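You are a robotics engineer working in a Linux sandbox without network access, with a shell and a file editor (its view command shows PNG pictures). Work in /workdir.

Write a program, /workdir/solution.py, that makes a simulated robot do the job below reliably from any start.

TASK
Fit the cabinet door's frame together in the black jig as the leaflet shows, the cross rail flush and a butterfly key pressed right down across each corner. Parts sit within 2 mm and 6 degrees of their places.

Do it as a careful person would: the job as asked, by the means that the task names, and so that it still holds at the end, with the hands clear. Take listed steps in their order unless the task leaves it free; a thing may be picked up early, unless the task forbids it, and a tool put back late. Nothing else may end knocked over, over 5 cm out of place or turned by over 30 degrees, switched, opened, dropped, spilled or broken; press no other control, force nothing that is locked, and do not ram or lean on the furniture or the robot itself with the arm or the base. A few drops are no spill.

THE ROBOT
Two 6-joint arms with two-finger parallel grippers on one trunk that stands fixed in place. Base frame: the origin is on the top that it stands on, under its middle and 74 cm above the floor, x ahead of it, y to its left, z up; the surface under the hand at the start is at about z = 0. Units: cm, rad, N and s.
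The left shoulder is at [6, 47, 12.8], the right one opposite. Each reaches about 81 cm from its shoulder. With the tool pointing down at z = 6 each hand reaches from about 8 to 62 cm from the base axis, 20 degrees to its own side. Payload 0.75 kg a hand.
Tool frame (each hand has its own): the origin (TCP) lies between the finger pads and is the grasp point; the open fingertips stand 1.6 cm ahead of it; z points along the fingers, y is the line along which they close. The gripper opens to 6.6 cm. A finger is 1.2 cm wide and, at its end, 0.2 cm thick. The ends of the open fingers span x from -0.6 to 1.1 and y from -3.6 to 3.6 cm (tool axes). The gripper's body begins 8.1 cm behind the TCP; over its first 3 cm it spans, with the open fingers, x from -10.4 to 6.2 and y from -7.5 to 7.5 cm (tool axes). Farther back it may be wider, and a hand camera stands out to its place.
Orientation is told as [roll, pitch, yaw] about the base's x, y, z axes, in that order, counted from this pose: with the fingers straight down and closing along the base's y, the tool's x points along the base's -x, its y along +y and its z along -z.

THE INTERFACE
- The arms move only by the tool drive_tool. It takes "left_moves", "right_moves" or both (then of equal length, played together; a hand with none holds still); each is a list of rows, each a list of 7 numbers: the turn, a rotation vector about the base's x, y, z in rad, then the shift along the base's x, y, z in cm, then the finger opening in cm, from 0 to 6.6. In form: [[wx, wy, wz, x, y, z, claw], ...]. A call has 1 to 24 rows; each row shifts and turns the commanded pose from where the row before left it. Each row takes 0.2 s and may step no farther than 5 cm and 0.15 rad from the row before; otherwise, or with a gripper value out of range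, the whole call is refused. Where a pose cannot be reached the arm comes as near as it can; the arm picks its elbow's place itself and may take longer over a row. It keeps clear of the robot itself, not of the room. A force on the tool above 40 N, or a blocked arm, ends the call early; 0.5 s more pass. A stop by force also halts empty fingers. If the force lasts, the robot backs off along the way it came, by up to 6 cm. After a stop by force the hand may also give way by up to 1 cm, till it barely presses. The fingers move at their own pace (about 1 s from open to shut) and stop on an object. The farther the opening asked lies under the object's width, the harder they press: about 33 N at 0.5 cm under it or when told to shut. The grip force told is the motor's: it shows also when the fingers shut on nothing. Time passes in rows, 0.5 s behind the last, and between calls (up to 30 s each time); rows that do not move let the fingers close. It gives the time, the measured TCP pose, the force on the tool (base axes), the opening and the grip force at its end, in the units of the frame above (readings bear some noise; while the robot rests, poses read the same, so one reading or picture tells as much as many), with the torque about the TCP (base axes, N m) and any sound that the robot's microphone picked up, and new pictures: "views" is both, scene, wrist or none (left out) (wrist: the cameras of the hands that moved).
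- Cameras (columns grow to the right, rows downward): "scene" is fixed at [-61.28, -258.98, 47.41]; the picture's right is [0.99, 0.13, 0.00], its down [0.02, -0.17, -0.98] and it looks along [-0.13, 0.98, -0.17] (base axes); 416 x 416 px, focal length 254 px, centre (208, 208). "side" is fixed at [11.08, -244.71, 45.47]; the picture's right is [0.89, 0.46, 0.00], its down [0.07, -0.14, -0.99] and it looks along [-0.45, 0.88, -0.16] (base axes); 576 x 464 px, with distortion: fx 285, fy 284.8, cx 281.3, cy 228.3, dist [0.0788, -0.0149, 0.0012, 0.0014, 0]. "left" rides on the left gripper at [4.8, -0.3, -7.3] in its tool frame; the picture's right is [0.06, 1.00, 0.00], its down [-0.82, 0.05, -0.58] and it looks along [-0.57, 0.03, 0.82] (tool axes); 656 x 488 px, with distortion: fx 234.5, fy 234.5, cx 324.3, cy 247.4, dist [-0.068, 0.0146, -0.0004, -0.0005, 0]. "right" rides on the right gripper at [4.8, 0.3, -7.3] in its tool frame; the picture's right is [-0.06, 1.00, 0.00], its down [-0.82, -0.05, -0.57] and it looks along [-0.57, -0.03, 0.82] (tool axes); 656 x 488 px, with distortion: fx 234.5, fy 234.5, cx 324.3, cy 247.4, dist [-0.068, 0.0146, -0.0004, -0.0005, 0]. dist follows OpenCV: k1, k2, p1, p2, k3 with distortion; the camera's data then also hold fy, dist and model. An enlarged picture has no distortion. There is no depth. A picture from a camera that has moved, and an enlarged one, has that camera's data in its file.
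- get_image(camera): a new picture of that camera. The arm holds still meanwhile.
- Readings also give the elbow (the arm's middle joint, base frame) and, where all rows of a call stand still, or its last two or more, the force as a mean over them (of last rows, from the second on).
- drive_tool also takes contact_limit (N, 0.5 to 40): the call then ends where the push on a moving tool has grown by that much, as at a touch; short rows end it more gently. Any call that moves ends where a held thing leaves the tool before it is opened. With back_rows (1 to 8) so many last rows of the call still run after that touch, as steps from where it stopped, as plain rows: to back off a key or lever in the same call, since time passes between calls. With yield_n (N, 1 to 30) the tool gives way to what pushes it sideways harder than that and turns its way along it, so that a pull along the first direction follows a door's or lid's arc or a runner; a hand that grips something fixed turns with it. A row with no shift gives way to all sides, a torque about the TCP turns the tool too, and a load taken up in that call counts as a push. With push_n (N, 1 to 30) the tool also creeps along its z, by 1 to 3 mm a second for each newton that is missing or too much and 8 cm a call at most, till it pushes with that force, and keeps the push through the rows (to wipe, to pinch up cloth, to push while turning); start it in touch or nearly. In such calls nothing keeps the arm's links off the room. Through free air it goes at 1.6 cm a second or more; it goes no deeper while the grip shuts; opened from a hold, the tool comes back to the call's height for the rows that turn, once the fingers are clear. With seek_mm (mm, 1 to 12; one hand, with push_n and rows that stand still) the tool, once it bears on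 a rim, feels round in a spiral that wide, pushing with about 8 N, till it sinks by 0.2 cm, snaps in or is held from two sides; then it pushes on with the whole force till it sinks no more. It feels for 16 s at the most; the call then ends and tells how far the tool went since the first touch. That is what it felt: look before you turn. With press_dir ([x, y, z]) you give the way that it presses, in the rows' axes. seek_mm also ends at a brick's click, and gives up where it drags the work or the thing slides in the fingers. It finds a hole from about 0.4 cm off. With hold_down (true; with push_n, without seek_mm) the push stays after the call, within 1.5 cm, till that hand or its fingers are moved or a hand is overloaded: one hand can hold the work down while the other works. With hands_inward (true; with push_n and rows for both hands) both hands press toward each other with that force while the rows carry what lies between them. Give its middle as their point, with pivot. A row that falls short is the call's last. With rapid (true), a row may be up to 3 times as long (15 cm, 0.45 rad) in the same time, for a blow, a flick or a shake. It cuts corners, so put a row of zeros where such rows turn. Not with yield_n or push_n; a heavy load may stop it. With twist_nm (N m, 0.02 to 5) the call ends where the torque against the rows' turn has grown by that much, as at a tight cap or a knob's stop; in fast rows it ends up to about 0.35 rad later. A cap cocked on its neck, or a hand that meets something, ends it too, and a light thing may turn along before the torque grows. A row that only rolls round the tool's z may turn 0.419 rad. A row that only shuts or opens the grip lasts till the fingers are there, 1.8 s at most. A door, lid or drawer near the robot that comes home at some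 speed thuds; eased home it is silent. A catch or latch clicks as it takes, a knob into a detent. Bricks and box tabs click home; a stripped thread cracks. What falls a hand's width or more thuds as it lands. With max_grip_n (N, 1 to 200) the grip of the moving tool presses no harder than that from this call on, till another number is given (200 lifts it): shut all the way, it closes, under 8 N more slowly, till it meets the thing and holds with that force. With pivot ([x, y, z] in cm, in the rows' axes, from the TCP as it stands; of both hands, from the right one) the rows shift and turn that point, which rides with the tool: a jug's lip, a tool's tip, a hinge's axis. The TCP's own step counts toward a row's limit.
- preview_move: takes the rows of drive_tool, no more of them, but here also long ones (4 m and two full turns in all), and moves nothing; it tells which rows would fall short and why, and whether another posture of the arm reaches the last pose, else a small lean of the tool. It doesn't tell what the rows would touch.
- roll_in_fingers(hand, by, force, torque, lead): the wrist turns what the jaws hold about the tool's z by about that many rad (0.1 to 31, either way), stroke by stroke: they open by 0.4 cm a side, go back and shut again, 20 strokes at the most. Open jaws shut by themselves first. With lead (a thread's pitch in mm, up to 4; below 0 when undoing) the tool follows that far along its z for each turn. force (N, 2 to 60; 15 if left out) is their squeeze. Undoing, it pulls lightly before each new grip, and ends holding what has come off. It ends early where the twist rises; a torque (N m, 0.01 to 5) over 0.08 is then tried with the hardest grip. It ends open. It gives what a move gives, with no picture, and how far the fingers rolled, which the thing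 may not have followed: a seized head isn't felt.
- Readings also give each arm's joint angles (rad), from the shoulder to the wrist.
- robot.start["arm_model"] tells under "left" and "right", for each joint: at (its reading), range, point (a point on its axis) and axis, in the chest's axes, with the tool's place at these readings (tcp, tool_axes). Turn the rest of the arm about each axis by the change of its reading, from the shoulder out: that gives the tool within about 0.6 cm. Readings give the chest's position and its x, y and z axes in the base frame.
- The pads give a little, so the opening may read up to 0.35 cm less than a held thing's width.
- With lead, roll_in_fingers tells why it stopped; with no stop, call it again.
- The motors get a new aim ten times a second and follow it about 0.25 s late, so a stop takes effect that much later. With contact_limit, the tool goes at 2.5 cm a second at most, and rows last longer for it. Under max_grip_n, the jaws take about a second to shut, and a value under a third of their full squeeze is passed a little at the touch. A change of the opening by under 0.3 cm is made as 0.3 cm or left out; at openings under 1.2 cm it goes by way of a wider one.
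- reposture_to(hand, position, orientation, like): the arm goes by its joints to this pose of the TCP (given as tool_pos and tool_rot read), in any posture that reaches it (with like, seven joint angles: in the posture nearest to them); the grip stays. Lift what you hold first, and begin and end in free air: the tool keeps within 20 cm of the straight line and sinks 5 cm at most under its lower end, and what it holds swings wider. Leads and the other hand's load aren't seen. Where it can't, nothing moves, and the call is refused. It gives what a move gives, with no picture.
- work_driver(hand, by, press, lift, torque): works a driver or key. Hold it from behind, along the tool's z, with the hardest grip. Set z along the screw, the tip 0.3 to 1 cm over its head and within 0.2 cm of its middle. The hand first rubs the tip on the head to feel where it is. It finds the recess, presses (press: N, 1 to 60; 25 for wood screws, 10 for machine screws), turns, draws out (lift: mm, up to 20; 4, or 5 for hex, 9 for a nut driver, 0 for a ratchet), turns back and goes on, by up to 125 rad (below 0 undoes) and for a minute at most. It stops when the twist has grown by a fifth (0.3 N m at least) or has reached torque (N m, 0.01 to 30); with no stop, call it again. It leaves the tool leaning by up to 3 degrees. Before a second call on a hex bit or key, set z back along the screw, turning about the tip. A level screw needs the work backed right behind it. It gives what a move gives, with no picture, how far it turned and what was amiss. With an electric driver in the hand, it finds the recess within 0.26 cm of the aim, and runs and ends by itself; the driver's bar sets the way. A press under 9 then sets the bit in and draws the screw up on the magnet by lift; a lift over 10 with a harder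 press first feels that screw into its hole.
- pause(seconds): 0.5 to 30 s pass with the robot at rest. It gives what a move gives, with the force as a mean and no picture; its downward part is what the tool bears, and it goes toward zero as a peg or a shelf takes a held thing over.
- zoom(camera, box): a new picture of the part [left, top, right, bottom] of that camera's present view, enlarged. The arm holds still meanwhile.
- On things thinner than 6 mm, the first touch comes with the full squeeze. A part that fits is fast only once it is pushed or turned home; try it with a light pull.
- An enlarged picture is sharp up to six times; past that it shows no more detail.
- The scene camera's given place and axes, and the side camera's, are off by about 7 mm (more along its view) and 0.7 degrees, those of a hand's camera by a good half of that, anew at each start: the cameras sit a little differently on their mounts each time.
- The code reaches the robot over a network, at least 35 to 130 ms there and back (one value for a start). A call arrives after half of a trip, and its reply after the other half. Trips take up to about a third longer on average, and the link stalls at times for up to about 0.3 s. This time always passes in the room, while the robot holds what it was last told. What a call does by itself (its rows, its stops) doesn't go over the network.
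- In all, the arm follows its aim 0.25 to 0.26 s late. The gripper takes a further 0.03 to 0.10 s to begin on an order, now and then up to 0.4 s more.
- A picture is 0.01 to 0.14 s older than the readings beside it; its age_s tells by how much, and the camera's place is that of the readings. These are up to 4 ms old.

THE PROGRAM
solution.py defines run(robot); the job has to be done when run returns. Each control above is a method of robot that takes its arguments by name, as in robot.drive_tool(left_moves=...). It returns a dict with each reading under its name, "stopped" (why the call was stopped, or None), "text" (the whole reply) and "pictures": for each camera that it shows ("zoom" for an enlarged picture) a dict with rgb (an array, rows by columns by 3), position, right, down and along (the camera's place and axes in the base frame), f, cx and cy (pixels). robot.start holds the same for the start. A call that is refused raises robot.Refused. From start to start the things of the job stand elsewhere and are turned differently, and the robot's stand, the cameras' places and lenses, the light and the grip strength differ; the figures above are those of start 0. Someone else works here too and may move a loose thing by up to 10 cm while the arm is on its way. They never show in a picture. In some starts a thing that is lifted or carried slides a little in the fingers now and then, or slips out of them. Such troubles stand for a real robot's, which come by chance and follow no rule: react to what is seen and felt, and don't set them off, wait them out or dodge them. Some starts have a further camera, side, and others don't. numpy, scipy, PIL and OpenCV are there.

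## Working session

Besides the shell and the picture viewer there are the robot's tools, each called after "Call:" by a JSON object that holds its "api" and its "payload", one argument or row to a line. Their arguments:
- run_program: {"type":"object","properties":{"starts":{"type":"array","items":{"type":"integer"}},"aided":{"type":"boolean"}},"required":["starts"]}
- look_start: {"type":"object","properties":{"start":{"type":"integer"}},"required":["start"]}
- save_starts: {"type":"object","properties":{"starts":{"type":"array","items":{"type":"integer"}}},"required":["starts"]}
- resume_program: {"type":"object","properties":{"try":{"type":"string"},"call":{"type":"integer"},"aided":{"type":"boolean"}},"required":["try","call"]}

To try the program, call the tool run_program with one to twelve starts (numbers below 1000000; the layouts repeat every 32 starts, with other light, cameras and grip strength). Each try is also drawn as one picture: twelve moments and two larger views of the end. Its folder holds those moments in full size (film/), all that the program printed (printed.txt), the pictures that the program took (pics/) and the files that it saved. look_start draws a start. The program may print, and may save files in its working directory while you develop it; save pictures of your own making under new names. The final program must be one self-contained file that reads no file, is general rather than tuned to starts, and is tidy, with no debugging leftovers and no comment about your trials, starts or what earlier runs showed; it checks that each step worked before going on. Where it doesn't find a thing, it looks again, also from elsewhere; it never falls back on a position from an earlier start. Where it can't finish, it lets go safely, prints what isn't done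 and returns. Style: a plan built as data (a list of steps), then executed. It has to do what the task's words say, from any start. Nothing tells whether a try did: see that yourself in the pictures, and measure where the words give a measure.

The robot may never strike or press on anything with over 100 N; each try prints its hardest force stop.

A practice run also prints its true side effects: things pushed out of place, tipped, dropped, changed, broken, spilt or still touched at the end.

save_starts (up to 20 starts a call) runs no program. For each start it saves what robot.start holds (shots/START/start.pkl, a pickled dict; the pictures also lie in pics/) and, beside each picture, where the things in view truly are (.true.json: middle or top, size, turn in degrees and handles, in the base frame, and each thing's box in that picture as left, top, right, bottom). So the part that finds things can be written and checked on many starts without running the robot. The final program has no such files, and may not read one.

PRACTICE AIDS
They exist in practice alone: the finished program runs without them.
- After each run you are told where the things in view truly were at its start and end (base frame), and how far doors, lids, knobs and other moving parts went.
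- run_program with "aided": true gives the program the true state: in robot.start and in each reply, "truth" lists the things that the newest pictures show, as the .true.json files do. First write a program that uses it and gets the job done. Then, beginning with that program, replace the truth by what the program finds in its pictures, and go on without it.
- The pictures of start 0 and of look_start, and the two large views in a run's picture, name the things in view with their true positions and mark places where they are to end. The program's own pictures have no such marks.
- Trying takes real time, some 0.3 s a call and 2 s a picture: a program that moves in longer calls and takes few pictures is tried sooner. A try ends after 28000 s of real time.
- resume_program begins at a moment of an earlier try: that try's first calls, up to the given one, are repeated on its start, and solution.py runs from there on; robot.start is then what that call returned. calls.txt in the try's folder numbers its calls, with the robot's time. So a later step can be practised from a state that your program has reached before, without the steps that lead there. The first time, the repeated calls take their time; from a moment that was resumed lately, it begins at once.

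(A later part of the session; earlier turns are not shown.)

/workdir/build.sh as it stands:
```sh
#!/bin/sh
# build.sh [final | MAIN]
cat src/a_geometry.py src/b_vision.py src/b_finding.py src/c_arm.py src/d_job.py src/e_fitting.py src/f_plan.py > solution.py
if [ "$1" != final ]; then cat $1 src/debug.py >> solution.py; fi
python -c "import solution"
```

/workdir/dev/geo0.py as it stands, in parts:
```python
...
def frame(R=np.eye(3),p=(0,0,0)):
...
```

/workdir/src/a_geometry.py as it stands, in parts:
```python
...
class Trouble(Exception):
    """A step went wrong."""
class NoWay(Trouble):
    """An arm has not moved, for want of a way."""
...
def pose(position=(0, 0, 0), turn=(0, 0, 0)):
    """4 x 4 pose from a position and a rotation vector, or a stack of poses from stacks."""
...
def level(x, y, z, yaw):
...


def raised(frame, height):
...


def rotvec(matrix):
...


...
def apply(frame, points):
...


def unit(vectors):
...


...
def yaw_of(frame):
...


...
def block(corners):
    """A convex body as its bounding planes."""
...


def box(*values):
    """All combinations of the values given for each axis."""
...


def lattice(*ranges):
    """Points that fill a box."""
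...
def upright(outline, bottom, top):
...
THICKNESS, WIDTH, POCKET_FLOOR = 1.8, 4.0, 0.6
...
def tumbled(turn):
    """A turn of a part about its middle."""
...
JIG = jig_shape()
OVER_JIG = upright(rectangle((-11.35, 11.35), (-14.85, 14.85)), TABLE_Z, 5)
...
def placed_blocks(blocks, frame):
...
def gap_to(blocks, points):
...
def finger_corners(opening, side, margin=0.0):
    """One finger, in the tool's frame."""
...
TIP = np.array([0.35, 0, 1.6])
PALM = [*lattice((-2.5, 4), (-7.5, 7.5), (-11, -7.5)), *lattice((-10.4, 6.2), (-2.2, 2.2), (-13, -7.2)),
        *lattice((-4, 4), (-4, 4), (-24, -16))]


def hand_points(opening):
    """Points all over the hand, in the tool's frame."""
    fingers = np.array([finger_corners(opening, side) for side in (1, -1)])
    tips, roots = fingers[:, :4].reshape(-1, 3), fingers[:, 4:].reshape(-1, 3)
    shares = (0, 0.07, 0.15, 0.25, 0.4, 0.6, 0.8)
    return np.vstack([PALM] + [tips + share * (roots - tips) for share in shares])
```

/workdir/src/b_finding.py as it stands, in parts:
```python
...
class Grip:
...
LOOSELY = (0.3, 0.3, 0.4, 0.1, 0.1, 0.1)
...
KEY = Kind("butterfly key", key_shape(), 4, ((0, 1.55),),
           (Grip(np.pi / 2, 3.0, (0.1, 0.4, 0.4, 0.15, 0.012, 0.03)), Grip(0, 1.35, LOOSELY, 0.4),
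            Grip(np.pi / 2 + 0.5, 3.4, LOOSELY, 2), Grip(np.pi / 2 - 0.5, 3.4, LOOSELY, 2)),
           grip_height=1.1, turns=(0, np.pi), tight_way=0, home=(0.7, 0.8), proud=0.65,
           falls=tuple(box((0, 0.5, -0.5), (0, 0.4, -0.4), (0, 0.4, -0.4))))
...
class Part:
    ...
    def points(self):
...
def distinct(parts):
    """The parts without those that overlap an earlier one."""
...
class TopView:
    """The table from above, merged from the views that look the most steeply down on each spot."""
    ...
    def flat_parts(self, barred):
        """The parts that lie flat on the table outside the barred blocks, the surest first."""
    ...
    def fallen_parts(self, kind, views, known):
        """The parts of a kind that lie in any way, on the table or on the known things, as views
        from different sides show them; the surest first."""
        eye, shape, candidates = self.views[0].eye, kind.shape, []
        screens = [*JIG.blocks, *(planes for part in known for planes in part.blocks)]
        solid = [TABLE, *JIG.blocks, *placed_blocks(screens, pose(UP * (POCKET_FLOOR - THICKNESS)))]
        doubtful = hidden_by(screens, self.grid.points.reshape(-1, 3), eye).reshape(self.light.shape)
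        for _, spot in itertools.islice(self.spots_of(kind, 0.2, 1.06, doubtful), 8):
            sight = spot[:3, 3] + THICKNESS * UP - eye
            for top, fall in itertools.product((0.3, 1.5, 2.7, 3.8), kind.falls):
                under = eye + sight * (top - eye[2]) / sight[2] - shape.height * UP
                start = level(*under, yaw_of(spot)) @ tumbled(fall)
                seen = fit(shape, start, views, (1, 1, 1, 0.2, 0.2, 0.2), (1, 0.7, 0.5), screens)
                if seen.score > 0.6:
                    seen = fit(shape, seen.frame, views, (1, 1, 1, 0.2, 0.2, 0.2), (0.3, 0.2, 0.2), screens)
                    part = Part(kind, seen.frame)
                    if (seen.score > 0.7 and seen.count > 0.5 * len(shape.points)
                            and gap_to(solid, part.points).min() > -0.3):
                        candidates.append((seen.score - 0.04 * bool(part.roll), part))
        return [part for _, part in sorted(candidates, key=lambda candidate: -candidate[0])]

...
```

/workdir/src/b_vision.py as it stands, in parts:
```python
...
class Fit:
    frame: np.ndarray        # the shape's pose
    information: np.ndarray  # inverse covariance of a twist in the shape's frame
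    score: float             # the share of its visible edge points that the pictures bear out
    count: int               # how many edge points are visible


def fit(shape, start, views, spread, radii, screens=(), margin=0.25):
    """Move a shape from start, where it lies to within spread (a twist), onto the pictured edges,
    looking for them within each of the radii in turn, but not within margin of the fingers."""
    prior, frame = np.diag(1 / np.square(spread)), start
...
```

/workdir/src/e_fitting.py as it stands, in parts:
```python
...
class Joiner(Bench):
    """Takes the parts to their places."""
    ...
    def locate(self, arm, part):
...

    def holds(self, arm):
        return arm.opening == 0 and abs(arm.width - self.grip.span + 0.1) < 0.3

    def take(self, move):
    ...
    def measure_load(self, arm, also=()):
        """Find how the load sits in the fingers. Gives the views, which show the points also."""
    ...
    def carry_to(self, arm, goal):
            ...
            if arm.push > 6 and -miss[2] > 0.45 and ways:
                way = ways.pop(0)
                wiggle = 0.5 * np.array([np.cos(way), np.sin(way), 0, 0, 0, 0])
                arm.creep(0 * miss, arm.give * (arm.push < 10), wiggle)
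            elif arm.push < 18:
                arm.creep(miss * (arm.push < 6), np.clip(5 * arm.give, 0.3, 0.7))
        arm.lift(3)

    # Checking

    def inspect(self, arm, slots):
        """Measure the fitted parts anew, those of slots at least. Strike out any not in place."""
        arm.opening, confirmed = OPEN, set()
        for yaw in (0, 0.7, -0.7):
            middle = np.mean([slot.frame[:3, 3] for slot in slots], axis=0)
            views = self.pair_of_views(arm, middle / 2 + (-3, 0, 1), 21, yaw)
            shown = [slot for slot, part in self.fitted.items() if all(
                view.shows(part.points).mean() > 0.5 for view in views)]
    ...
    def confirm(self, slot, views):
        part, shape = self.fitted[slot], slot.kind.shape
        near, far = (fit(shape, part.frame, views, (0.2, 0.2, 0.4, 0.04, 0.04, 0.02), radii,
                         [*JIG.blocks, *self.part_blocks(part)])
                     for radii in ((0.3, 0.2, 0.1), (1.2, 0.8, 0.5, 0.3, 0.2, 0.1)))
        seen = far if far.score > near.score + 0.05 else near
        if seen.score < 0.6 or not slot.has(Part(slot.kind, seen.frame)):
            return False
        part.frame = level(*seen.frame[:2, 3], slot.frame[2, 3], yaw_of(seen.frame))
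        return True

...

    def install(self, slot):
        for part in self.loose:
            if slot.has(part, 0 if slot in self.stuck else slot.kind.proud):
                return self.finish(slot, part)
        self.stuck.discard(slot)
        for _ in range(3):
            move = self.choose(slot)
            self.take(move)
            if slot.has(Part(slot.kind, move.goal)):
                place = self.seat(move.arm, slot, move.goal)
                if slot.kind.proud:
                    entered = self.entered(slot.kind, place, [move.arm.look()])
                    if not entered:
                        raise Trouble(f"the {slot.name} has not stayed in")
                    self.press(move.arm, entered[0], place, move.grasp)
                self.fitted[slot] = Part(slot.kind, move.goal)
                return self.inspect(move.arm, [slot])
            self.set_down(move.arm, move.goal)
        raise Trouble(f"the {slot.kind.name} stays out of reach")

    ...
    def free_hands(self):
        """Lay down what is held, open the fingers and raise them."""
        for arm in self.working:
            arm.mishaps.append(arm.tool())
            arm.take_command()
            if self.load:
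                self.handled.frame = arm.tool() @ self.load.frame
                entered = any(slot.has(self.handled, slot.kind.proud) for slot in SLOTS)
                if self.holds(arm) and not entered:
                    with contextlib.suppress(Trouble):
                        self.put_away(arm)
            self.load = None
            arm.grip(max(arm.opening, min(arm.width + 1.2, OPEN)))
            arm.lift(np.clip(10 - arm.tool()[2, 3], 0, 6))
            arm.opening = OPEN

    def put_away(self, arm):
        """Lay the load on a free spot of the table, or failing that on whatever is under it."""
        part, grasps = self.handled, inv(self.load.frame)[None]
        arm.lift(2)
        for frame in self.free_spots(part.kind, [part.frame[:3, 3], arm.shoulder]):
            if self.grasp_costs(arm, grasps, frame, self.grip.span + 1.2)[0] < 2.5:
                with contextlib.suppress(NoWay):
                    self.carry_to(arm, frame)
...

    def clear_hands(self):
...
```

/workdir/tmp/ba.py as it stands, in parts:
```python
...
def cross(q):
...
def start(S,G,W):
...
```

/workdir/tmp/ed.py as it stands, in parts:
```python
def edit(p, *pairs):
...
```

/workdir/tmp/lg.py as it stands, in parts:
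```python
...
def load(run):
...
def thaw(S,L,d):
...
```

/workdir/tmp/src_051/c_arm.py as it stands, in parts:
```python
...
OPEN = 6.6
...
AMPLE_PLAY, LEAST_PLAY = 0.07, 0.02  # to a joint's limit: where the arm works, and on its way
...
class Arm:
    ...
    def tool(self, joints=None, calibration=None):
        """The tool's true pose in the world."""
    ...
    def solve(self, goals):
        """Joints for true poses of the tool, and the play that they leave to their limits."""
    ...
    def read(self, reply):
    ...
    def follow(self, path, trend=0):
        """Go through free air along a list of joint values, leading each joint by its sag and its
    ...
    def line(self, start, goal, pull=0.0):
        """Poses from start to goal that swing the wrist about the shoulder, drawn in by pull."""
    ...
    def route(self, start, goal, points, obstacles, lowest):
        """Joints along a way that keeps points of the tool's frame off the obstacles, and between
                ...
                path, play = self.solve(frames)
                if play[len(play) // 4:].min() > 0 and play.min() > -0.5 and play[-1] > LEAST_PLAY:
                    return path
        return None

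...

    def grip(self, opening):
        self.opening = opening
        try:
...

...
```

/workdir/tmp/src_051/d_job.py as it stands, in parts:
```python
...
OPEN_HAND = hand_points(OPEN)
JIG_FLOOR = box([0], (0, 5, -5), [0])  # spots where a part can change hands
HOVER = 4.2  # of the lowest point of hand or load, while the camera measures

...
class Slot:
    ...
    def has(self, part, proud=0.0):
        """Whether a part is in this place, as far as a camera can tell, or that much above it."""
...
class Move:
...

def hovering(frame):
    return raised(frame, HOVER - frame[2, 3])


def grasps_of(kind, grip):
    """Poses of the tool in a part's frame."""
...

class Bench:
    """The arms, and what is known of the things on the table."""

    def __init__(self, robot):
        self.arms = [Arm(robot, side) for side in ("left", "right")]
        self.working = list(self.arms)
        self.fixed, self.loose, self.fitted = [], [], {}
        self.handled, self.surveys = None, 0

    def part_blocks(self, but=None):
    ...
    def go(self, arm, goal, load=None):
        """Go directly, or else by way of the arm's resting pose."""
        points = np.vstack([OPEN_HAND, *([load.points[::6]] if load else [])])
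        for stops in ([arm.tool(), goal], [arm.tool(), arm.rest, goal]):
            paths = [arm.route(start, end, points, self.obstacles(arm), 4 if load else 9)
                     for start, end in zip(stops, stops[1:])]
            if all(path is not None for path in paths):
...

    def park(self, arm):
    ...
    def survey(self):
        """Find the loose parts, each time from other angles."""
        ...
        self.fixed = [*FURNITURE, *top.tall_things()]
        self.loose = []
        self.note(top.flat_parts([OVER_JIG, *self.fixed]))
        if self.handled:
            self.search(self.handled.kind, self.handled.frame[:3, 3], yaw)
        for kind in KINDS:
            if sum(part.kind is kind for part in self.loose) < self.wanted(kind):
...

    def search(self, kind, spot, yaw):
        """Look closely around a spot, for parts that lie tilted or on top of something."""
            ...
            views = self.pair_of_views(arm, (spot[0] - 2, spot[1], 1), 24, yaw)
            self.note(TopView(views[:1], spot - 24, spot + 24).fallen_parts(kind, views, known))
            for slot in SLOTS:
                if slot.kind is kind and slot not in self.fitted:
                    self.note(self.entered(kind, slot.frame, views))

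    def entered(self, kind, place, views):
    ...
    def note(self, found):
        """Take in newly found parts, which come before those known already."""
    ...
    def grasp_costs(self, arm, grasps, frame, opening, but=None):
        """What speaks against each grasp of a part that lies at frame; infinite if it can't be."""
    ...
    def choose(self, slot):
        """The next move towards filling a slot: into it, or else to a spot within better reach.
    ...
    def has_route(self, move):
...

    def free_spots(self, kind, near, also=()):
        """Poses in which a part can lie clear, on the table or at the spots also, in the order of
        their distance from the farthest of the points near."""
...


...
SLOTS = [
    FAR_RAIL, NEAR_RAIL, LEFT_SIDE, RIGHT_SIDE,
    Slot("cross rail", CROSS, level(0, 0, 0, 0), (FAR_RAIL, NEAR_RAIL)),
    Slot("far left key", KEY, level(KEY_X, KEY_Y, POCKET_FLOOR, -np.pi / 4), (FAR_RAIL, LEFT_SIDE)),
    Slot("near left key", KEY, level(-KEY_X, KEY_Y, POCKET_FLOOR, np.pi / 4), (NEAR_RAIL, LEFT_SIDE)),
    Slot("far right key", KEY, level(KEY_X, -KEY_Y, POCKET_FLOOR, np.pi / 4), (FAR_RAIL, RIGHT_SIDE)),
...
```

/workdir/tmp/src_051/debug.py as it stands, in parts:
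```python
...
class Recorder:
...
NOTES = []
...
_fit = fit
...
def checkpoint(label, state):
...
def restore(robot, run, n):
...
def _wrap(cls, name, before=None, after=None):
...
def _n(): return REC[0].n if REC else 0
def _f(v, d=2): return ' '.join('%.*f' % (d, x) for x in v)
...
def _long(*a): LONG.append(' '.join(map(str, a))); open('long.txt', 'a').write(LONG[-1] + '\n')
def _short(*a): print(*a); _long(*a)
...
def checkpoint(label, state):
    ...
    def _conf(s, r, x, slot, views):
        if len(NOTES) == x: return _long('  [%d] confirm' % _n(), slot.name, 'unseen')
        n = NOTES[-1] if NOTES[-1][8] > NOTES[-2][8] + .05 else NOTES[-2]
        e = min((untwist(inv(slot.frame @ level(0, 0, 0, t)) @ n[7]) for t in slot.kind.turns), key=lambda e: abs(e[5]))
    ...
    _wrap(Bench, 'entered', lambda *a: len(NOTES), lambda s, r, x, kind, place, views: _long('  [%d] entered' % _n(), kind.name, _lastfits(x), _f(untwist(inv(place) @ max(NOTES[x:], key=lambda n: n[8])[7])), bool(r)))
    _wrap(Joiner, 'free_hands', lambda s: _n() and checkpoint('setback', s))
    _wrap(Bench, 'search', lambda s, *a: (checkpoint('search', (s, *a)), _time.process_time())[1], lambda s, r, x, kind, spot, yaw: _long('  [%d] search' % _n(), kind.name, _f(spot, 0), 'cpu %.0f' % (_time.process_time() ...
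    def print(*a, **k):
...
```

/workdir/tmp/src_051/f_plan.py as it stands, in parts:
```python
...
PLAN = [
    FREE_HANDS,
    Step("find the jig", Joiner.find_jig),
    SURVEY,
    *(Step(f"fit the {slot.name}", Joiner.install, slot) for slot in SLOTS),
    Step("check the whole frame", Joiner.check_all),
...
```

```bash
cd /workdir && cat > tmp/c2.py <<'EOF'
"""upright vs flipped on logged confirm fits"""
import sys,glob; sys.path[:0]=['tmp']
from lg import *; import solution as S
from collections import defaultdict
from multiprocessing import Pool
def one(d):
    out=[]
    L=load(d[5:]); cache={}; N=[n for n in L['notes'] if tuple(n[4])==(0.2,0.2,0.4,0.04,0.04,0.02) and n[1]!='KEY']
    for near,far in zip(N[::2],N[1::2]):
        n=near
        vs=[cache.get(v['n']) or cache.setdefault(v['n'],thaw(S,L,v)) for v in n[3]]
        k=getattr(S,n[1])
        f=S._fit(k.shape,S.raised(n[2]@S.tumbled((0,np.pi,0)),0.8*k.proud),vs,n[4],far[5],n[6])
        m=lambda s,c:round(float((s-.5)*c))
        out.append((n[1],d[5:],vs[0].n,max(m(*near[8:10]),m(*far[8:10])),m(f.score,f.count),near[9],f.count,round(float(f.frame[2,3]),2)))
    return out
if __name__=='__main__':
    ds=[d for run in sys.argv[1:] for d in sorted(glob.glob('runs/%s*'%run))]
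    R=sum(Pool(2).map(one,ds),[])
    for name in ('RAIL','SIDE','CROSS'):
        r=sorted([x for x in R if x[0]==name],key=lambda x:x[3]-x[4])
        print(name,len(r),np.percentile([x[3]-x[4] for x in r],[0,1,5,25,50,90]))
        for x in r[:12 if name=='CROSS' else 4]: print('   ',x[1:])
EOF
python tmp/c2.py 048 049 050 051
cat > tmp/c3.py <<'EOF'
"""replay searches: c3.py RUN:call:kind ..."""
import sys,glob,time; sys.path[:0]=['tmp']
from lg import *; import solution as S
class R: pass
for a in sys.argv[1:]:
    run,call=a.split(':'); call=int(call); L=load(run)
    st=sorted(int(f.split('_')[-1][:-4]) for f in glob.glob(L['dir']+'/state_*.pkl')); n0=max(s for s in st if s<call-1)
    j,kind,spot,yaw=S.restore(R(),run,n0)
    N=[n for n in L['notes'] if n[1]=='JIG' and n0<n[3][0]['n']<=call]
    vs=[thaw(S,L,n[3][0]) for n in N[:2]]
    known=[*j.fitted.values(),*(p for p in j.loose if p.kind is not kind)]
    log=[]; old=S.fit
    def fit(*a,**k):
        f=S._fit(*a,**k)
        if a[4][-1]==0.2: log.append(f)
        return f
    S.fit=fit; t=time.process_time()
    P=S.TopView(vs[:1],spot-24,spot+24).fallen_parts(kind,vs,known); S.fit=old
    print(a,kind.name,'cpu %.0f'%(time.process_time()-t))
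    for p0 in S.distinct(P):
        seen=set()
        for p in P:
            f=[f for f in log if f.frame is p.frame][0]
            if S.norm(p.frame[:3,3]-p0.frame[:3,3])<4 and abs(p.roll) not in seen:
                seen.add(abs(p.roll)); print('   roll',p.roll,p.frame[:3,3].round(1),'score %.2f count %d merit %.0f'%(f.score,f.count,(f.score-.5)*f.count))
        print()
EOF
python tmp/c3.py 046_start2:303 046_start9:257 047_start17:176 047_start17:491 047_start17:593 048_start23:211 048_start24:453 051_start27:302 051_start27:709 051_start27:805 2>&1 | grep -v '^$'
```

```text
RAIL 276 [13.   14.   18.75 33.   45.   78.  ]
    ('048_start24', 770, 171, 158, 499, 439, 2.0)
    ('051_start27', 829, 224, 211, 581, 505, 1.83)
    ('051_start27', 659, 192, 178, 478, 419, 1.87)
    ('051_start27', 837, 224, 210, 582, 512, 1.87)
SIDE 236 [-7.   -6.   -0.25  6.   16.   41.  ]
    ('048_start25', 631, 127, 134, 462, 435, 1.85)
    ('051_start27', 829, 115, 122, 271, 261, 1.9)
    ('048_start21', 675, 110, 116, 281, 269, 1.86)
    ('051_start27', 837, 120, 126, 269, 257, 1.95)
CROSS 102 [-87.   -83.92 -41.9   19.    39.5   99.1 ]
    ('051_start27', 833, 66, 153, 588, 692, 2.73)
    ('051_start27', 841, 68, 152, 588, 692, 2.74)
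    ('051_start27', 546, 94, 170, 588, 621, 2.63)
    ('051_start27', 837, 48, 111, 486, 692, 2.73)
    ('051_start27', 360, 90, 147, 464, 610, 2.62)
    ('051_start27', 597, 96, 138, 588, 692, 2.71)
    ('051_start27', 449, 100, 140, 588, 668, 2.66)
    ('048_start22', 529, 124, 148, 588, 488, 1.81)
    ('051_start27', 659, 146, 158, 588, 692, 2.75)
    ('051_start27', 650, 126, 131, 567, 692, 2.7)
    ('051_start27', 654, 144, 149, 588, 692, 2.71)
    ('051_start30', 755, 135, 140, 588, 468, 1.85)
046_start2:303 cross rail cpu 22
   roll 0 [ 8.1 36.9 -1.6] score 0.96 count 588 merit 272
046_start9:257 short side cpu 14
   roll 0 [-6.8  5.3  1.8] score 0.99 count 460 merit 224
   roll 2 [-6.8  5.3  3.5] score 0.91 count 430 merit 177
047_start17:176 long rail cpu 21
   roll 0 [-21.3   4.8  -1.1] score 0.81 count 681 merit 212
   roll 2 [-21.4   4.6   1.1] score 0.82 count 616 merit 195
047_start17:491 cross rail cpu 19
   roll 0 [ 4.5 44.2 -1.4] score 0.82 count 588 merit 190
047_start17:593 cross rail cpu 21
   roll 0 [-21.4   5.2  -1.6] score 0.94 count 588 merit 258
   roll 1 [-21.4   5.5  -0.3] score 0.78 count 421 merit 118
   roll 2 [-21.4   5.2   0.2] score 0.71 count 692 merit 145
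   roll 0 [-21.4   5.2  -1.6] score 0.94 count 588 merit 258
   roll 1 [-21.4   5.5  -0.3] score 0.78 count 421 merit 118
   roll 2 [-21.4   5.2   0.2] score 0.71 count 692 merit 145
048_start23:211 short side cpu 16
   roll 0 [-13.4 -25.   -1.6] score 0.94 count 565 merit 246
   roll -2 [-13.4 -25.    0.2] score 0.89 count 523 merit 205
048_start24:453 cross rail cpu 20
   roll 0 [-0.1 -0.1  0.5] score 0.89 count 588 merit 229
051_start27:302 cross rail cpu 19
   roll -2 [ 7.6 25.9  0.3] score 0.79 count 692 merit 201
051_start27:709 cross rail cpu 21
051_start27:805 cross rail cpu 21
   roll -2 [0.1 0.1 2.8] score 0.75 count 692 merit 170
```

```bash
cd /workdir && cat > tmp/e52.py <<'EOF'
import sys; sys.path.insert(0,'tmp')
from ed import *
edit('src/a_geometry.py',
('''PALM = [*lattice((-2.5, 4), (-7.5, 7.5), (-11, -7.5)), *lattice((-10.4, 6.2), (-2.2, 2.2), (-13, -7.2)),
        *lattice((-4, 4), (-4, 4), (-24, -16))]

''','''PALM = [lattice((-2.5, 4), (-7.5, 7.5), (-11, -7.5)),
        lattice((-10.4, 6.2), (-2.2, 2.2), (-13, -7.2)),
        lattice((-4, 4), (-4, 4), (-24, -16))]


def hand_blocks(opening):
    return [block(corners) for corners in (*PALM, *(finger_corners(opening, s) for s in (1, -1)))]

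'''),
('np.vstack([PALM] + [tips','np.vstack(PALM + [tips'))
edit('src/b_vision.py',
('''    count: int               # how many edge points are visible
''','''    count: int               # how many edge points are visible

    @property
    def evidence(self):
        return (self.score - 0.5) * self.count
'''))
edit('src/b_finding.py',('candidates.append((seen.score - 0.04 * bool(part.roll), part))','candidates.append((seen.evidence, part))'))
edit('src/c_arm.py',
('''                if play[len(play) // 4:].min() > 0 and play.min() > -0.5 and play[-1] > LEAST_PLAY:
                    return path
''','''                if (play[len(play) // 4:].min() > 0 and play.min() > -0.5 and play[-1] > LEAST_PLAY
                        and abs(np.diff(path, axis=0)).max(initial=0) < 0.6):
                    return path
'''),
('''    def grip(self, opening):
''','''    def slide(self, goal):
        """Go straight to a pose nearby."""
        path, play = self.solve(self.line(self.tool(), goal))
        if play.min() < -0.02:
            raise NoWay(f"the {self.side} arm is at the end of its reach")
        self.follow(path)

    def grip(self, opening):
'''))
edit('src/d_job.py',
('''        self.working = list(self.arms)
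''','''        self.working = list(self.arms)  # those that aren't parked; the last has any load
'''),
('''        for stops in ([arm.tool(), goal], [arm.tool(), arm.rest, goal]):
            paths = [arm.route(start, end, points, self.obstacles(arm), 4 if load else 9)
''','''        other = self.arms[arm is self.arms[0]]
        obstacles = self.obstacles(arm) + placed_blocks(hand_blocks(other.width), other.tool())
        for stops in ([arm.tool(), goal], [arm.tool(), arm.rest, goal]):
            paths = [arm.route(start, end, points, obstacles, 4 if load else 9)
'''),
('''        self.loose = []
        self.note(top.flat_parts([OVER_JIG, *self.fixed]))
        if self.handled:
            self.search(self.handled.kind, self.handled.frame[:3, 3], yaw)
''','''        upset = [part for part in self.loose if part.roll and part is not self.handled]
        self.loose = []
        self.note(top.flat_parts([OVER_JIG, *self.fixed]))
        for part in filter(None, (*upset, self.handled)):
            self.search(part.kind, part.frame[:3, 3], yaw)
'''),
('''            self.note(TopView(views[:1], spot - 24, spot + 24).fallen_parts(kind, views, known))
            for slot in SLOTS:
                if slot.kind is kind and slot not in self.fitted:
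                    self.note(self.entered(kind, slot.frame, views))
''','''            fallen = distinct(TopView(views[:1], spot - 24, spot + 24).fallen_parts(kind, views, known))
            entered = [part for slot in SLOTS if slot.kind is kind and slot not in self.fitted
                       for part in self.entered(kind, slot.frame, views)]
            self.note([*(part for part in fallen if part.roll), *entered, *fallen])
'''),
('''    def free_spots(self, kind, near, also=()):
''','''    def choose_handover(self, part):
        """How to pass on a rolled part: the giver's move, the taker, and its upright grasp."""
        kind, pairs = part.kind, []
        grip = Grip(0, THICKNESS if part.roll % 2 else kind.grips[0].span, LOOSELY)
        gives = tumbled((-part.roll * np.pi / 2, 0, 0)) @ grasps_of(kind, grip)
        takes = grasps_of(kind, kind.grips[0])
        splay = np.arccos(np.clip(gives[:, :3, 2] @ takes[:, :3, 2].T, -1, 1))
        for giver, taker in itertools.permutations(self.arms):
            spots = itertools.islice(self.free_spots(kind, [taker.shoulder, np.zeros(3)]), 24)
            laying = np.min([self.grasp_costs(taker, takes, spot, OPEN) for spot in spots], axis=0)
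            taking = self.grasp_costs(giver, gives, part.frame, grip.span + 1.2, part)
            costs = taking[:, None] + laying + 4 * abs(splay - np.pi / 2)
            pairs += [(costs[i, j], giver, taker, gives[i], takes[j])
                      for i, j in np.argwhere(np.isfinite(costs) & (splay < 2.5))]
        hand, fingers = hand_blocks(grip.span + 2), hand_points(kind.grips[0].span)
        pairs = (pair for pair in sorted(pairs, key=lambda pair: pair[0])
                 if gap_to(hand, apply(inv(pair[3]) @ pair[4], [*fingers, *OPEN_HAND])).min() > 1.2)
        for cost, giver, taker, give, take in itertools.islice(pairs, 200):
            for meeting in meetings(giver, give, taker, take)[:3]:
                move = Move(cost, part, giver, grip, give, meeting)
                if self.has_route(move):
                    return move, taker, take
        raise Trouble(f"the hands cannot turn the {kind.name} over")

    def free_spots(self, kind, near, also=()):
'''),
('''def hovering(frame):
    return raised(frame, HOVER - frame[2, 3])
''','''def hovering(frame):
    return raised(frame, max(HOVER - frame[2, 3], 0))
'''),
('''class Bench:
''','''def meetings(giver, give, taker, take):
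    """Poses of a part, in front of the robot, at which two arms reach their grasps on it with the
    hands in a V; those that leave the joints the most play come first."""
    across, up = unit(give[:3, 2] - take[:3, 2]), -unit(give[:3, 2] + take[:3, 2])
    vee = pose((give + take)[:3, 3] / 2, rotvec(np.c_[np.cross(across, up), across, up]))
    x, z, roll, pitch, yaw = np.array(box((28, 36), (22, 30), *[(0, 0.4, -0.4)] * 3)).T
    places = pose(np.c_[x, 0 * x, z], np.c_[roll, pitch, yaw])
    frames = giver.origin @ places @ level(0, 0, 0, np.pi * (giver.side == "left")) @ inv(vee)
    play = np.min([arm.solve(frames @ grasp @ back)[1] for back in (np.eye(4), BACK)
                   for arm, grasp in ((giver, give), (taker, take))], axis=0)
    return frames[np.argsort(-play)[:np.sum(play > AMPLE_PLAY)]]


class Bench:
'''),
('''HOVER = 4.2 ''','''BACK = pose((0, 0, -7))  # a hand's retreat from a part that the other one holds
HOVER = 4.2 '''),
)
edit('src/e_fitting.py',
('''    def holds(self, arm):
        return arm.opening == 0 and abs(arm.width - self.grip.span + 0.1) < 0.3
''','''    def holds(self, arm, grip=None):
        return arm.opening == 0 and abs(arm.width - (grip or self.grip).span + 0.1) < 0.3
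'''),
('''    # Checking
''','''    # Turning over

    def turn_over(self, part):
        """Pass a part that lies on a wrong face to the other hand, which lays it down upright."""
        move, taker, grasp = self.choose_handover(part)
        giver, grip = move.arm, part.kind.grips[0]
        self.take(move)
        self.carry_to(giver, move.goal)
        self.measure_load(giver)
        part.frame, taker.opening = giver.tool() @ self.load.frame, OPEN
        self.loose.append(part)
        self.go(taker, part.frame @ grasp @ BACK)
        self.working = [taker, giver]
        try:
            for short in (3.5, 0):
                self.locate(taker, part)
                taker.slide(part.frame @ grasp @ pose((0, 0, -short)))
            taker.grip(0)
            if not self.holds(taker, grip):
                raise Trouble(f"the {taker.side} hand has missed the {part.kind.name}")
            self.working.reverse()
            self.load.frame, self.grip = inv(taker.tool()) @ part.frame, grip
        finally:
            empty = self.working[0]
            empty.grip(min(empty.width + 2, OPEN))
            empty.slide(empty.tool() @ BACK)
            self.park(empty)
            self.loose.remove(part)
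        self.measure_load(taker)
        self.put_away(taker)
        self.search(part.kind, part.frame[:3, 3], 0)

    # Checking
'''),
('''        if seen.score < 0.6 or not slot.has(Part(slot.kind, seen.frame)):
            return False
''','''        upturned = fit(shape, raised(part.frame @ tumbled((0, np.pi, 0)), THICKNESS / 2), views,
                       spread, (0.5, 0.3, 0.2, 0.1), screens)
        if upturned.evidence > seen.evidence and upturned.frame[2, 3] > slot.frame[2, 3] + 2.5:
            return False
        if seen.score < 0.6 or not slot.has(Part(slot.kind, seen.frame)):
            return False
'''),
('''        near, far = (fit(shape, part.frame, views, (0.2, 0.2, 0.4, 0.04, 0.04, 0.02), radii,
                         [*JIG.blocks, *self.part_blocks(part)])
''','''        spread, screens = (0.2, 0.2, 0.4, 0.04, 0.04, 0.02), [*JIG.blocks, *self.part_blocks(part)]
        near, far = (fit(shape, part.frame, views, spread, radii, screens)
'''),
('''    def install(self, slot):
''','''    def install(self, slot):
        for part in [part for part in self.loose if part.roll and part.kind is not KEY]:
            self.turn_over(part)
'''),
('''            if self.load:
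                self.handled.frame = arm.tool() @ self.load.frame
''','''            if self.load and arm is self.working[-1]:
                self.handled.frame = arm.tool() @ self.load.frame
'''),
('''                        self.put_away(arm)
            self.load = None
''','''                        self.put_away(arm)
                self.load = None
'''),
('self.grip.span + 1.2)[0] < 2.5:','self.grip.span + 1.2)[0] < 4:'),
)
edit('src/debug.py',
("        n = NOTES[-1] if NOTES[-1][8] > NOTES[-2][8] + .05 else NOTES[-2]","        n = NOTES[-2] if NOTES[-2][8] > NOTES[-3][8] + .05 else NOTES[-3]"),
("    _wrap(Joiner, 'free_hands',","""    _wrap(Joiner, 'turn_over', lambda s, p: (checkpoint('turn', (s, p)), _short('[%d] TURN' % _n(), p.kind.name, p.roll)))
    _wrap(Bench, 'choose_handover', None, lambda s, r, x, p: _long('  handover', r[0].arm.side, 'cost %.1f' % r[0].cost, *('| lean %.2f spot %.1f' % (np.arcsin(g[0, 2]), (g @ pose(TIP))[0, 3]) for g in (r[0].grasp, r[2])), _f(r[0].goal[:3, 3], 0)))
    _wrap(Joiner, 'free_hands',"""))
EOF
python tmp/e52.py && ./build.sh && cat > tmp/h1.py <<'EOF'
"""offline handover planning on random rolled placements"""
import sys,time; sys.path[:0]=['tmp']
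from lg import *; import solution as S
class R: pass
j=S.restore(R(),'051_start27',302); rng=np.random.default_rng(int(sys.argv[1]))
j.loose=[p for p in j.loose if p.kind is S.KEY]
for a in j.arms: a.mishaps=[]
for t in range(int(sys.argv[2])):
    kind=[S.CROSS,S.CROSS,S.SIDE,S.RAIL][t%4]; roll=rng.choice([2,2,1,-1]) if kind is S.CROSS else 2
    while 1:
        f=S.level(rng.uniform(-22,15),rng.uniform(-42,42),S.TABLE_Z,rng.uniform(0,6.3))@S.tumbled((roll*np.pi/2,0,0))
        p=S.Part(kind,f); p.frame=S.raised(f,S.TABLE_Z-p.points[:,2].min())
        if S.gap_to(j.obstacles(j.arms[0])+[S.OVER_JIG],S.Part(kind,S.raised(p.frame,.3)).points).min()>0.25: break
    j.loose.append(p); t0=time.time()
    try:
        m,taker,g=j.choose_handover(p)
        pl=[a.solve(m.goal@x)[1] for a,x in ((m.arm,m.grasp),(taker,g))]
        # routes
        q=S.Part(kind,m.goal); ob=j.obstacles(taker,p)+q.blocks+S.placed_blocks(S.hand_blocks(m.grip.span),m.goal@m.grasp)
        r1=taker.route(taker.rest,m.goal@g@S.BACK,S.OPEN_HAND,ob,9) is not None
        ob=j.obstacles(m.arm,p)+q.blocks+S.placed_blocks(S.hand_blocks(m.grip.span),m.goal@g)
        r2=m.arm.route(m.goal@m.grasp@S.BACK,m.arm.rest,S.OPEN_HAND,ob,9) is not None
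        r3=None
        for k,fr in enumerate(j.free_spots(kind,[m.goal[:3,3],taker.shoulder])):
            if j.grasp_costs(taker,g[None],fr,4)[0]<4:
                pts=np.vstack([S.OPEN_HAND,S.Part(kind,S.inv(g)).points[::6]])
                if taker.route(m.goal@g,S.hovering(fr)@g,pts,j.obstacles(taker,p),4) is not None: r3=k; break
        print(kind.name[0],p.roll,p.frame[:2,3].round(),m.arm.side[0],'cost %.1f'%m.cost,*('| %.2f %.1f'%(np.arcsin(x[0,2]),(x@S.pose(S.TIP))[0,3]) for x in (m.grasp,g)),np.round(pl,2),r1,r2,r3,'%.0fs'%(time.time()-t0))
    except S.Trouble as e: print(kind.name[0],p.roll,p.frame[:2,3].round(),'%.1f'%S.yaw_of(p.frame),e,'%.0fs'%(time.time()-t0))
    j.loose.remove(p)
EOF
python tmp/h1.py 0 16 | grep -v handover; rm -f long.txt
```

```text
c -1 [-12. -39.] r cost 0.4 | 0.00 0.0 | -0.15 3.0 [0.36 0.39] True True 0 6s
c 1 [ 9. 34.] l cost 0.4 | 0.15 0.0 | -0.00 3.0 [0.38 0.39] True True 0 6s
s 2 [-21.  19.] l cost 4.6 | -0.45 0.0 | -0.45 3.0 [0.41 0.39] True True 0 6s
l 2 [11. 36.] l cost 4.6 | -0.45 -1.3 | -0.60 1.3 [0.41 0.39] True True 0 7s
c 1 [-8. 33.] l cost 0.4 | 0.15 0.0 | -0.00 3.0 [0.38 0.39] True True 0 6s
c 1 [  2. -34.] r cost 0.4 | -0.15 3.0 | 0.00 0.0 [0.35 0.39] True True 0 6s
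s 2 [-20. -14.] r cost 4.6 | -0.45 0.0 | -0.45 3.0 [0.39 0.48] True True 0 6s
l 2 [-20.  -8.] l cost 4.6 | -0.45 -1.3 | -0.60 1.3 [0.41 0.39] True True 0 7s
c -1 [-6. 39.] l cost 0.4 | -0.15 0.0 | 0.00 -3.0 [0.38 0.39] True True 0 6s
c 2 [ 12. -32.] r cost 4.6 | -0.45 0.0 | -0.45 3.0 [0.39 0.48] True True 0 6s
s 2 [12. 39.] l cost 4.6 | -0.45 0.0 | -0.45 3.0 [0.41 0.39] True True 0 5s
l 2 [10. 40.] l cost 4.6 | -0.45 -1.3 | -0.60 1.3 [0.41 0.39] True True 0 7s
c 2 [14. 33.] l cost 4.6 | 0.45 0.0 | 0.45 -3.0 [0.41 0.4 ] True True 0 6s
c 2 [-6. 36.] l cost 4.6 | -0.45 0.0 | -0.45 3.0 [0.41 0.39] True True 0 6s
s 2 [-3. 36.] l cost 4.6 | -0.45 0.0 | -0.45 3.0 [0.41 0.39] True True 0 6s
l 2 [-6. 39.] l cost 4.6 | -0.45 -1.3 | -0.60 1.3 [0.41 0.39] True True 0 7s
```

```bash
cd /workdir && cat > tmp/main.py <<'EOF'
def run(robot):
    j = restore(robot, '051_start27', 256)
    for a in j.arms: a.robot = robot
    j.free_hands(); j.survey()
    j.install(SLOTS[4])
    j.clear_hands()
EOF
./build.sh tmp/main.py
```

```text
(no output)
```

Call:
{"api": "resume_program", "payload": {
  "try": "051_start27",
  "call": 256,
  "aided": true
}}

```text
start 27: the program ran to its end; ended at 702 s after 160 calls; force stops 0; side effects: none; picture: runs/053_start27/film.png
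truly, at the start (base frame, cm): long maple rail middle [24.9, 18.7, 0.9], turned 2.0 degrees; long maple rail middle [30.0, 28.2, 0.9], turned 1.0 degrees; short maple side middle [16.1, 3.3, 0.9], turned -82.0 degrees; short maple side middle [20.9, -18.3, 0.9], turned -19.0 degrees; walnut cross rail middle [51.8, 37.1, 0.9], turned 15.0 degrees; walnut butterfly key middle [25.2, -28.2, 1.0], turned -1.0 degrees; walnut butterfly key middle [39.1, -32.9, 1.0], turned 111.0 degrees; cabinet door leaflet middle [61.2, -1.7, 13.3], turned -89.0 degrees; new sanding sleeve middle [31.0, 48.5, 3.8], turned -90.0 degrees
truly, at the end (base frame, cm): long maple rail middle [28.5, 0.1, 2.4], turned -90.0 degrees; long maple rail middle [43.5, 0.1, 2.4], turned 90.0 degrees; short maple side middle [36.0, 11.0, 2.4], turned -180.0 degrees; short maple side middle [35.9, -11.0, 2.4], turned 0.0 degrees; walnut cross rail middle [36.0, 0.1, 2.4], turned -180.0 degrees; walnut butterfly key middle [7.3, -30.4, 1.0], turned 23.0 degrees; walnut butterfly key middle [39.1, -32.9, 1.0], turned 111.0 degrees; walnut butterfly key middle [51.9, -45.5, 1.0], turned -154.0 degrees; spindle knob middle [38.0, 66.0, 18.7], turned -90.0 degrees; clamping washer middle [38.0, 66.0, 17.0], turned -90.0 degrees; worn sanding sleeve middle [38.0, 66.0, 12.4], turned -90.0 degrees; maple guide bar middle [29.5, -82.0, 0.9], turned 0.0 degrees; new sanding sleeve middle [31.0, 48.5, 3.8], turned -90.0 degrees; blue scrap tray middle [34.0, 88.5, 1.8], turned -90.0 degrees
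[302] survey cbbbb tall 2 cal [12, 8]
[302] TURN cross rail -2
c13/0 calls 416 real 170 s, cpu 51 s
```

```bash
cd /workdir && grep -v checkpoint runs/053_start27/long.txt; python tmp/ov.py 053_start27 303 365 0.6 4
```

```text
  [302] entered cross rail C0.00/0 C0.00/0 C0.00/0 0.00 0.00 0.00 0.00 0.00 0.00 False
  [302] search cross rail 9 30 4 cpu 18 7.6 25.9 0.3 t3.12
[302] survey cbbbb tall 2 cal [12, 8]
[302] TURN cross rail -2
  handover left cost 5.0 | lean 0.30 spot 3.0 | lean 0.45 spot 0.0 -9 0 22
  [304] locate C0.86/222 0.04 -0.08 -0.08 -0.01
  [309] locate C0.76/222 0.08 -0.06 -0.03 0.00
  [317] load w 2.5 C0.70/157 C0.70/156 C0.70/155 C0.60/158 0.082 -0.068 -0.045 -0.018 -0.006 -0.000
  [320] load w 2.5 C0.88/160 C0.90/160 C0.79/164 C0.89/159 0.001 -0.009 0.003 0.004 -0.000 -0.002
  [323] locate C0.90/127 -0.12 0.01 0.23 0.00
  [325] locate C0.77/133 0.02 0.16 0.07 0.00
  [331] load w 2.5 C0.35/91 C0.90/86 C0.86/76 C0.89/87 0.005 -0.131 -0.122 0.003 -0.015 -0.003
  [357] entered cross rail C0.29/243 C0.42/247 C0.37/217 -0.14 0.11 0.23 0.01 0.04 -0.04 False
  [357] search cross rail -18 -21 -2 cpu 16 -17.4 -21.1 -1.5 t0.14
[357] cross rail right span 2.6 cost 0.6 lean 0.15 spot 0.0 
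  [359] locate C0.68/294 -0.00 -0.04 -0.07 0.00
  [365] locate C0.77/264 0.20 0.01 -0.14 0.00
  [375] load w 2.5 C0.65/191 C0.83/175 C0.84/176 C0.55/172 -0.156 0.130 0.280 -0.003 0.023 -0.012
  [378] load w 2.5 C0.82/178 C0.82/177 C0.82/177 C0.56/174 0.013 -0.008 -0.151 -0.000 -0.011 0.006
  [378] gauge J0.96/78 R0.99/87 R1.00/5 0.004 0.011 0.032 0.000 0.000 -0.000
  [393] settle True n 13 wig 0 -0.4,-0.6,19.7(-0) -1.1,-1.7,19.4(2) -1.2,0.8,17.9(1) 0.9,0.5,14.6(2) 1.2,1.3,11.6(3) 1.0,1.1,8.1(2) 1.2,1.5,5.0(3) 1.4,1.3,1.4(2) -0 -5 -1 F 2 1 3
  [397] entered cross rail C0.73/251 C0.84/271 C0.58/239 0.25 -0.05 -0.14 0.01 0.00 -0.00 True
  [415] confirm cross rail True C0.81/588 C0.82/588 C0.40/474 -0.09 -0.07 0.04 0.048 -0.004 0.003
```

View /workdir/tmp/a.png

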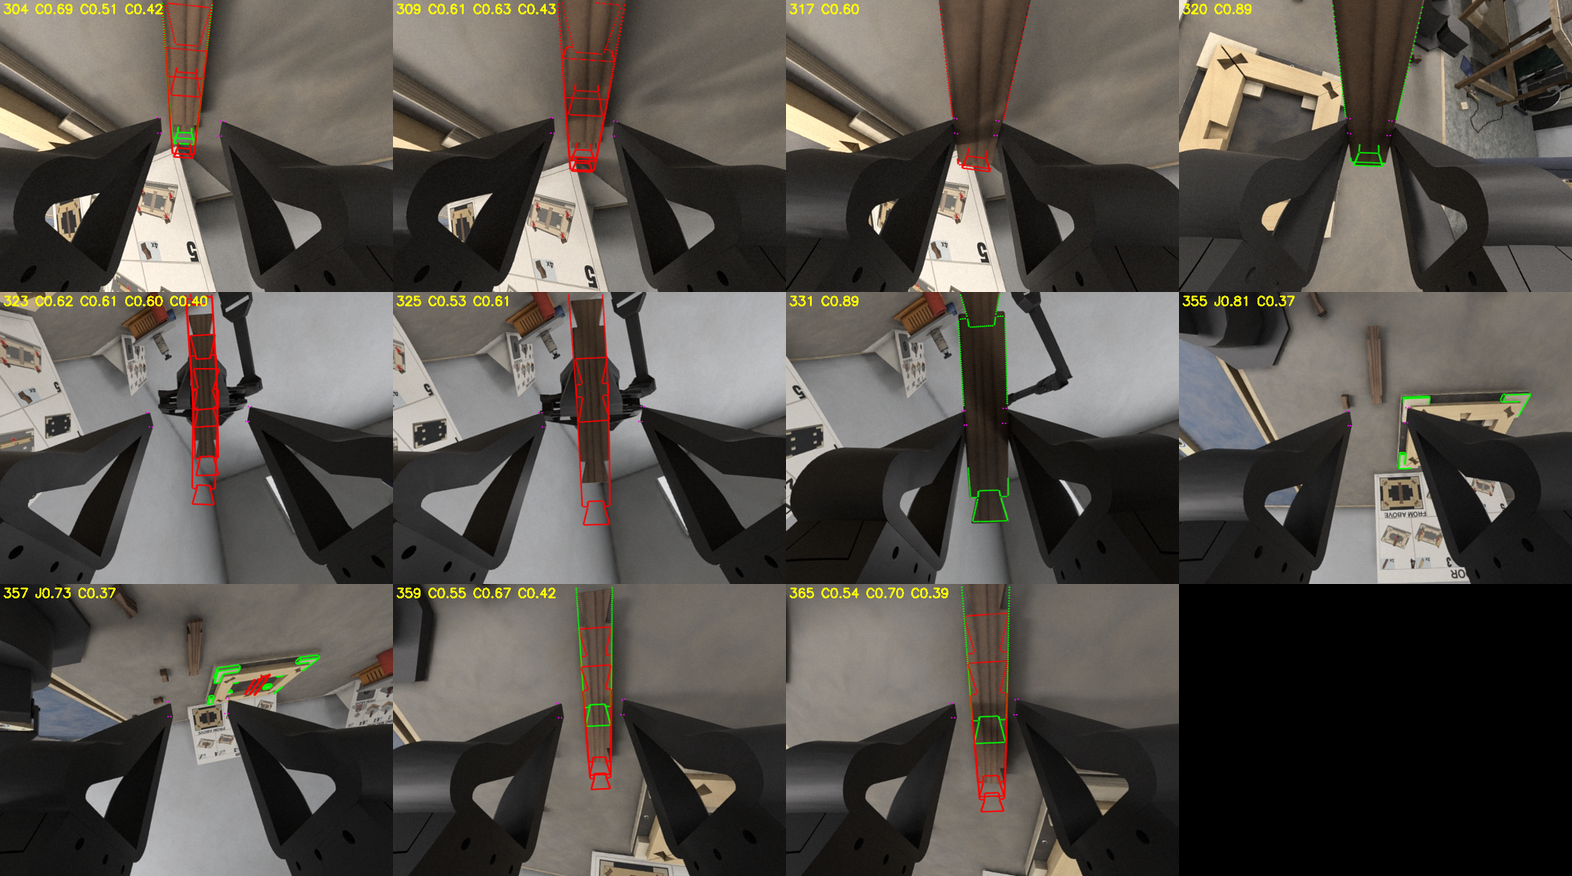

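```bash
cd /workdir && cat > tmp/mkupset.py <<'EOF'
import re,textwrap
def method(path,name):
    s=open(path).read(); a=s.index('    def %s('%name); b=re.search(r'\n    (def |# )',s[a+10:]).start()+a+10
    return textwrap.dedent(s[a:b])
c=method('src/d_job.py','choose_handover').replace('def choose_handover(self, part)','def ch2(self, part, roll)')
c=c.replace('THICKNESS if part.roll % 2 else kind.grips[0].span','kind.grips[0].span')
c=c.replace('takes = grasps_of(kind, kind.grips[0])','takes = tumbled((-roll * np.pi / 2, 0, 0)) @ grasps_of(kind, kind.grips[0])')
t=method('src/e_fitting.py','turn_over').replace('def turn_over(self, part)','def to2(self, part, roll)').replace('self.choose_handover(part)','ch2(self, part, roll)')
t=t.replace('move.arm, part.kind.grips[0]','move.arm, Grip(0, THICKNESS if roll % 2 else part.kind.grips[0].span, LOOSELY)')
t=t[:t.index('    self.search(')]
open('tmp/main.py','w').write(c+'\n'+t+'''
def upset(j, part, roll):
    spots = j.free_spots
    j.free_spots = lambda *a: (raised(f @ tumbled((roll * np.pi / 2, 0, 0)), 0.4 * (roll % 2)) for f in spots(*a))
    try: to2(j, part, roll)
    finally: del j.free_spots
    part.frame = level(*part.frame[:2, 3] + 2, 4, 0)
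_plain = run
def run(robot):
    rolls = {SLOTS[0]: 2, SLOTS[3]: 2, SLOTS[4]: 1 if robot.start['left_tool_pos'][2] * 100 % 2 < 1 else 2}
    install = Joiner.install
    def tricked(j, slot):
        if slot in rolls:
            roll = rolls.pop(slot); _short('UPSET', slot.name, roll)
            upset(j, j.choose(slot).part, roll)
            raise Trouble('upset on purpose')
        install(j, slot)
    for st in PLAN:
        if st.slot: st.action = tricked
    PLAN[:] = [st for st in PLAN if not (st.slot and st.slot.kind is KEY)]
    _plain(robot)
''')
EOF
python tmp/mkupset.py && ./build.sh tmp/main.py && echo ok
```

```text
ok
```

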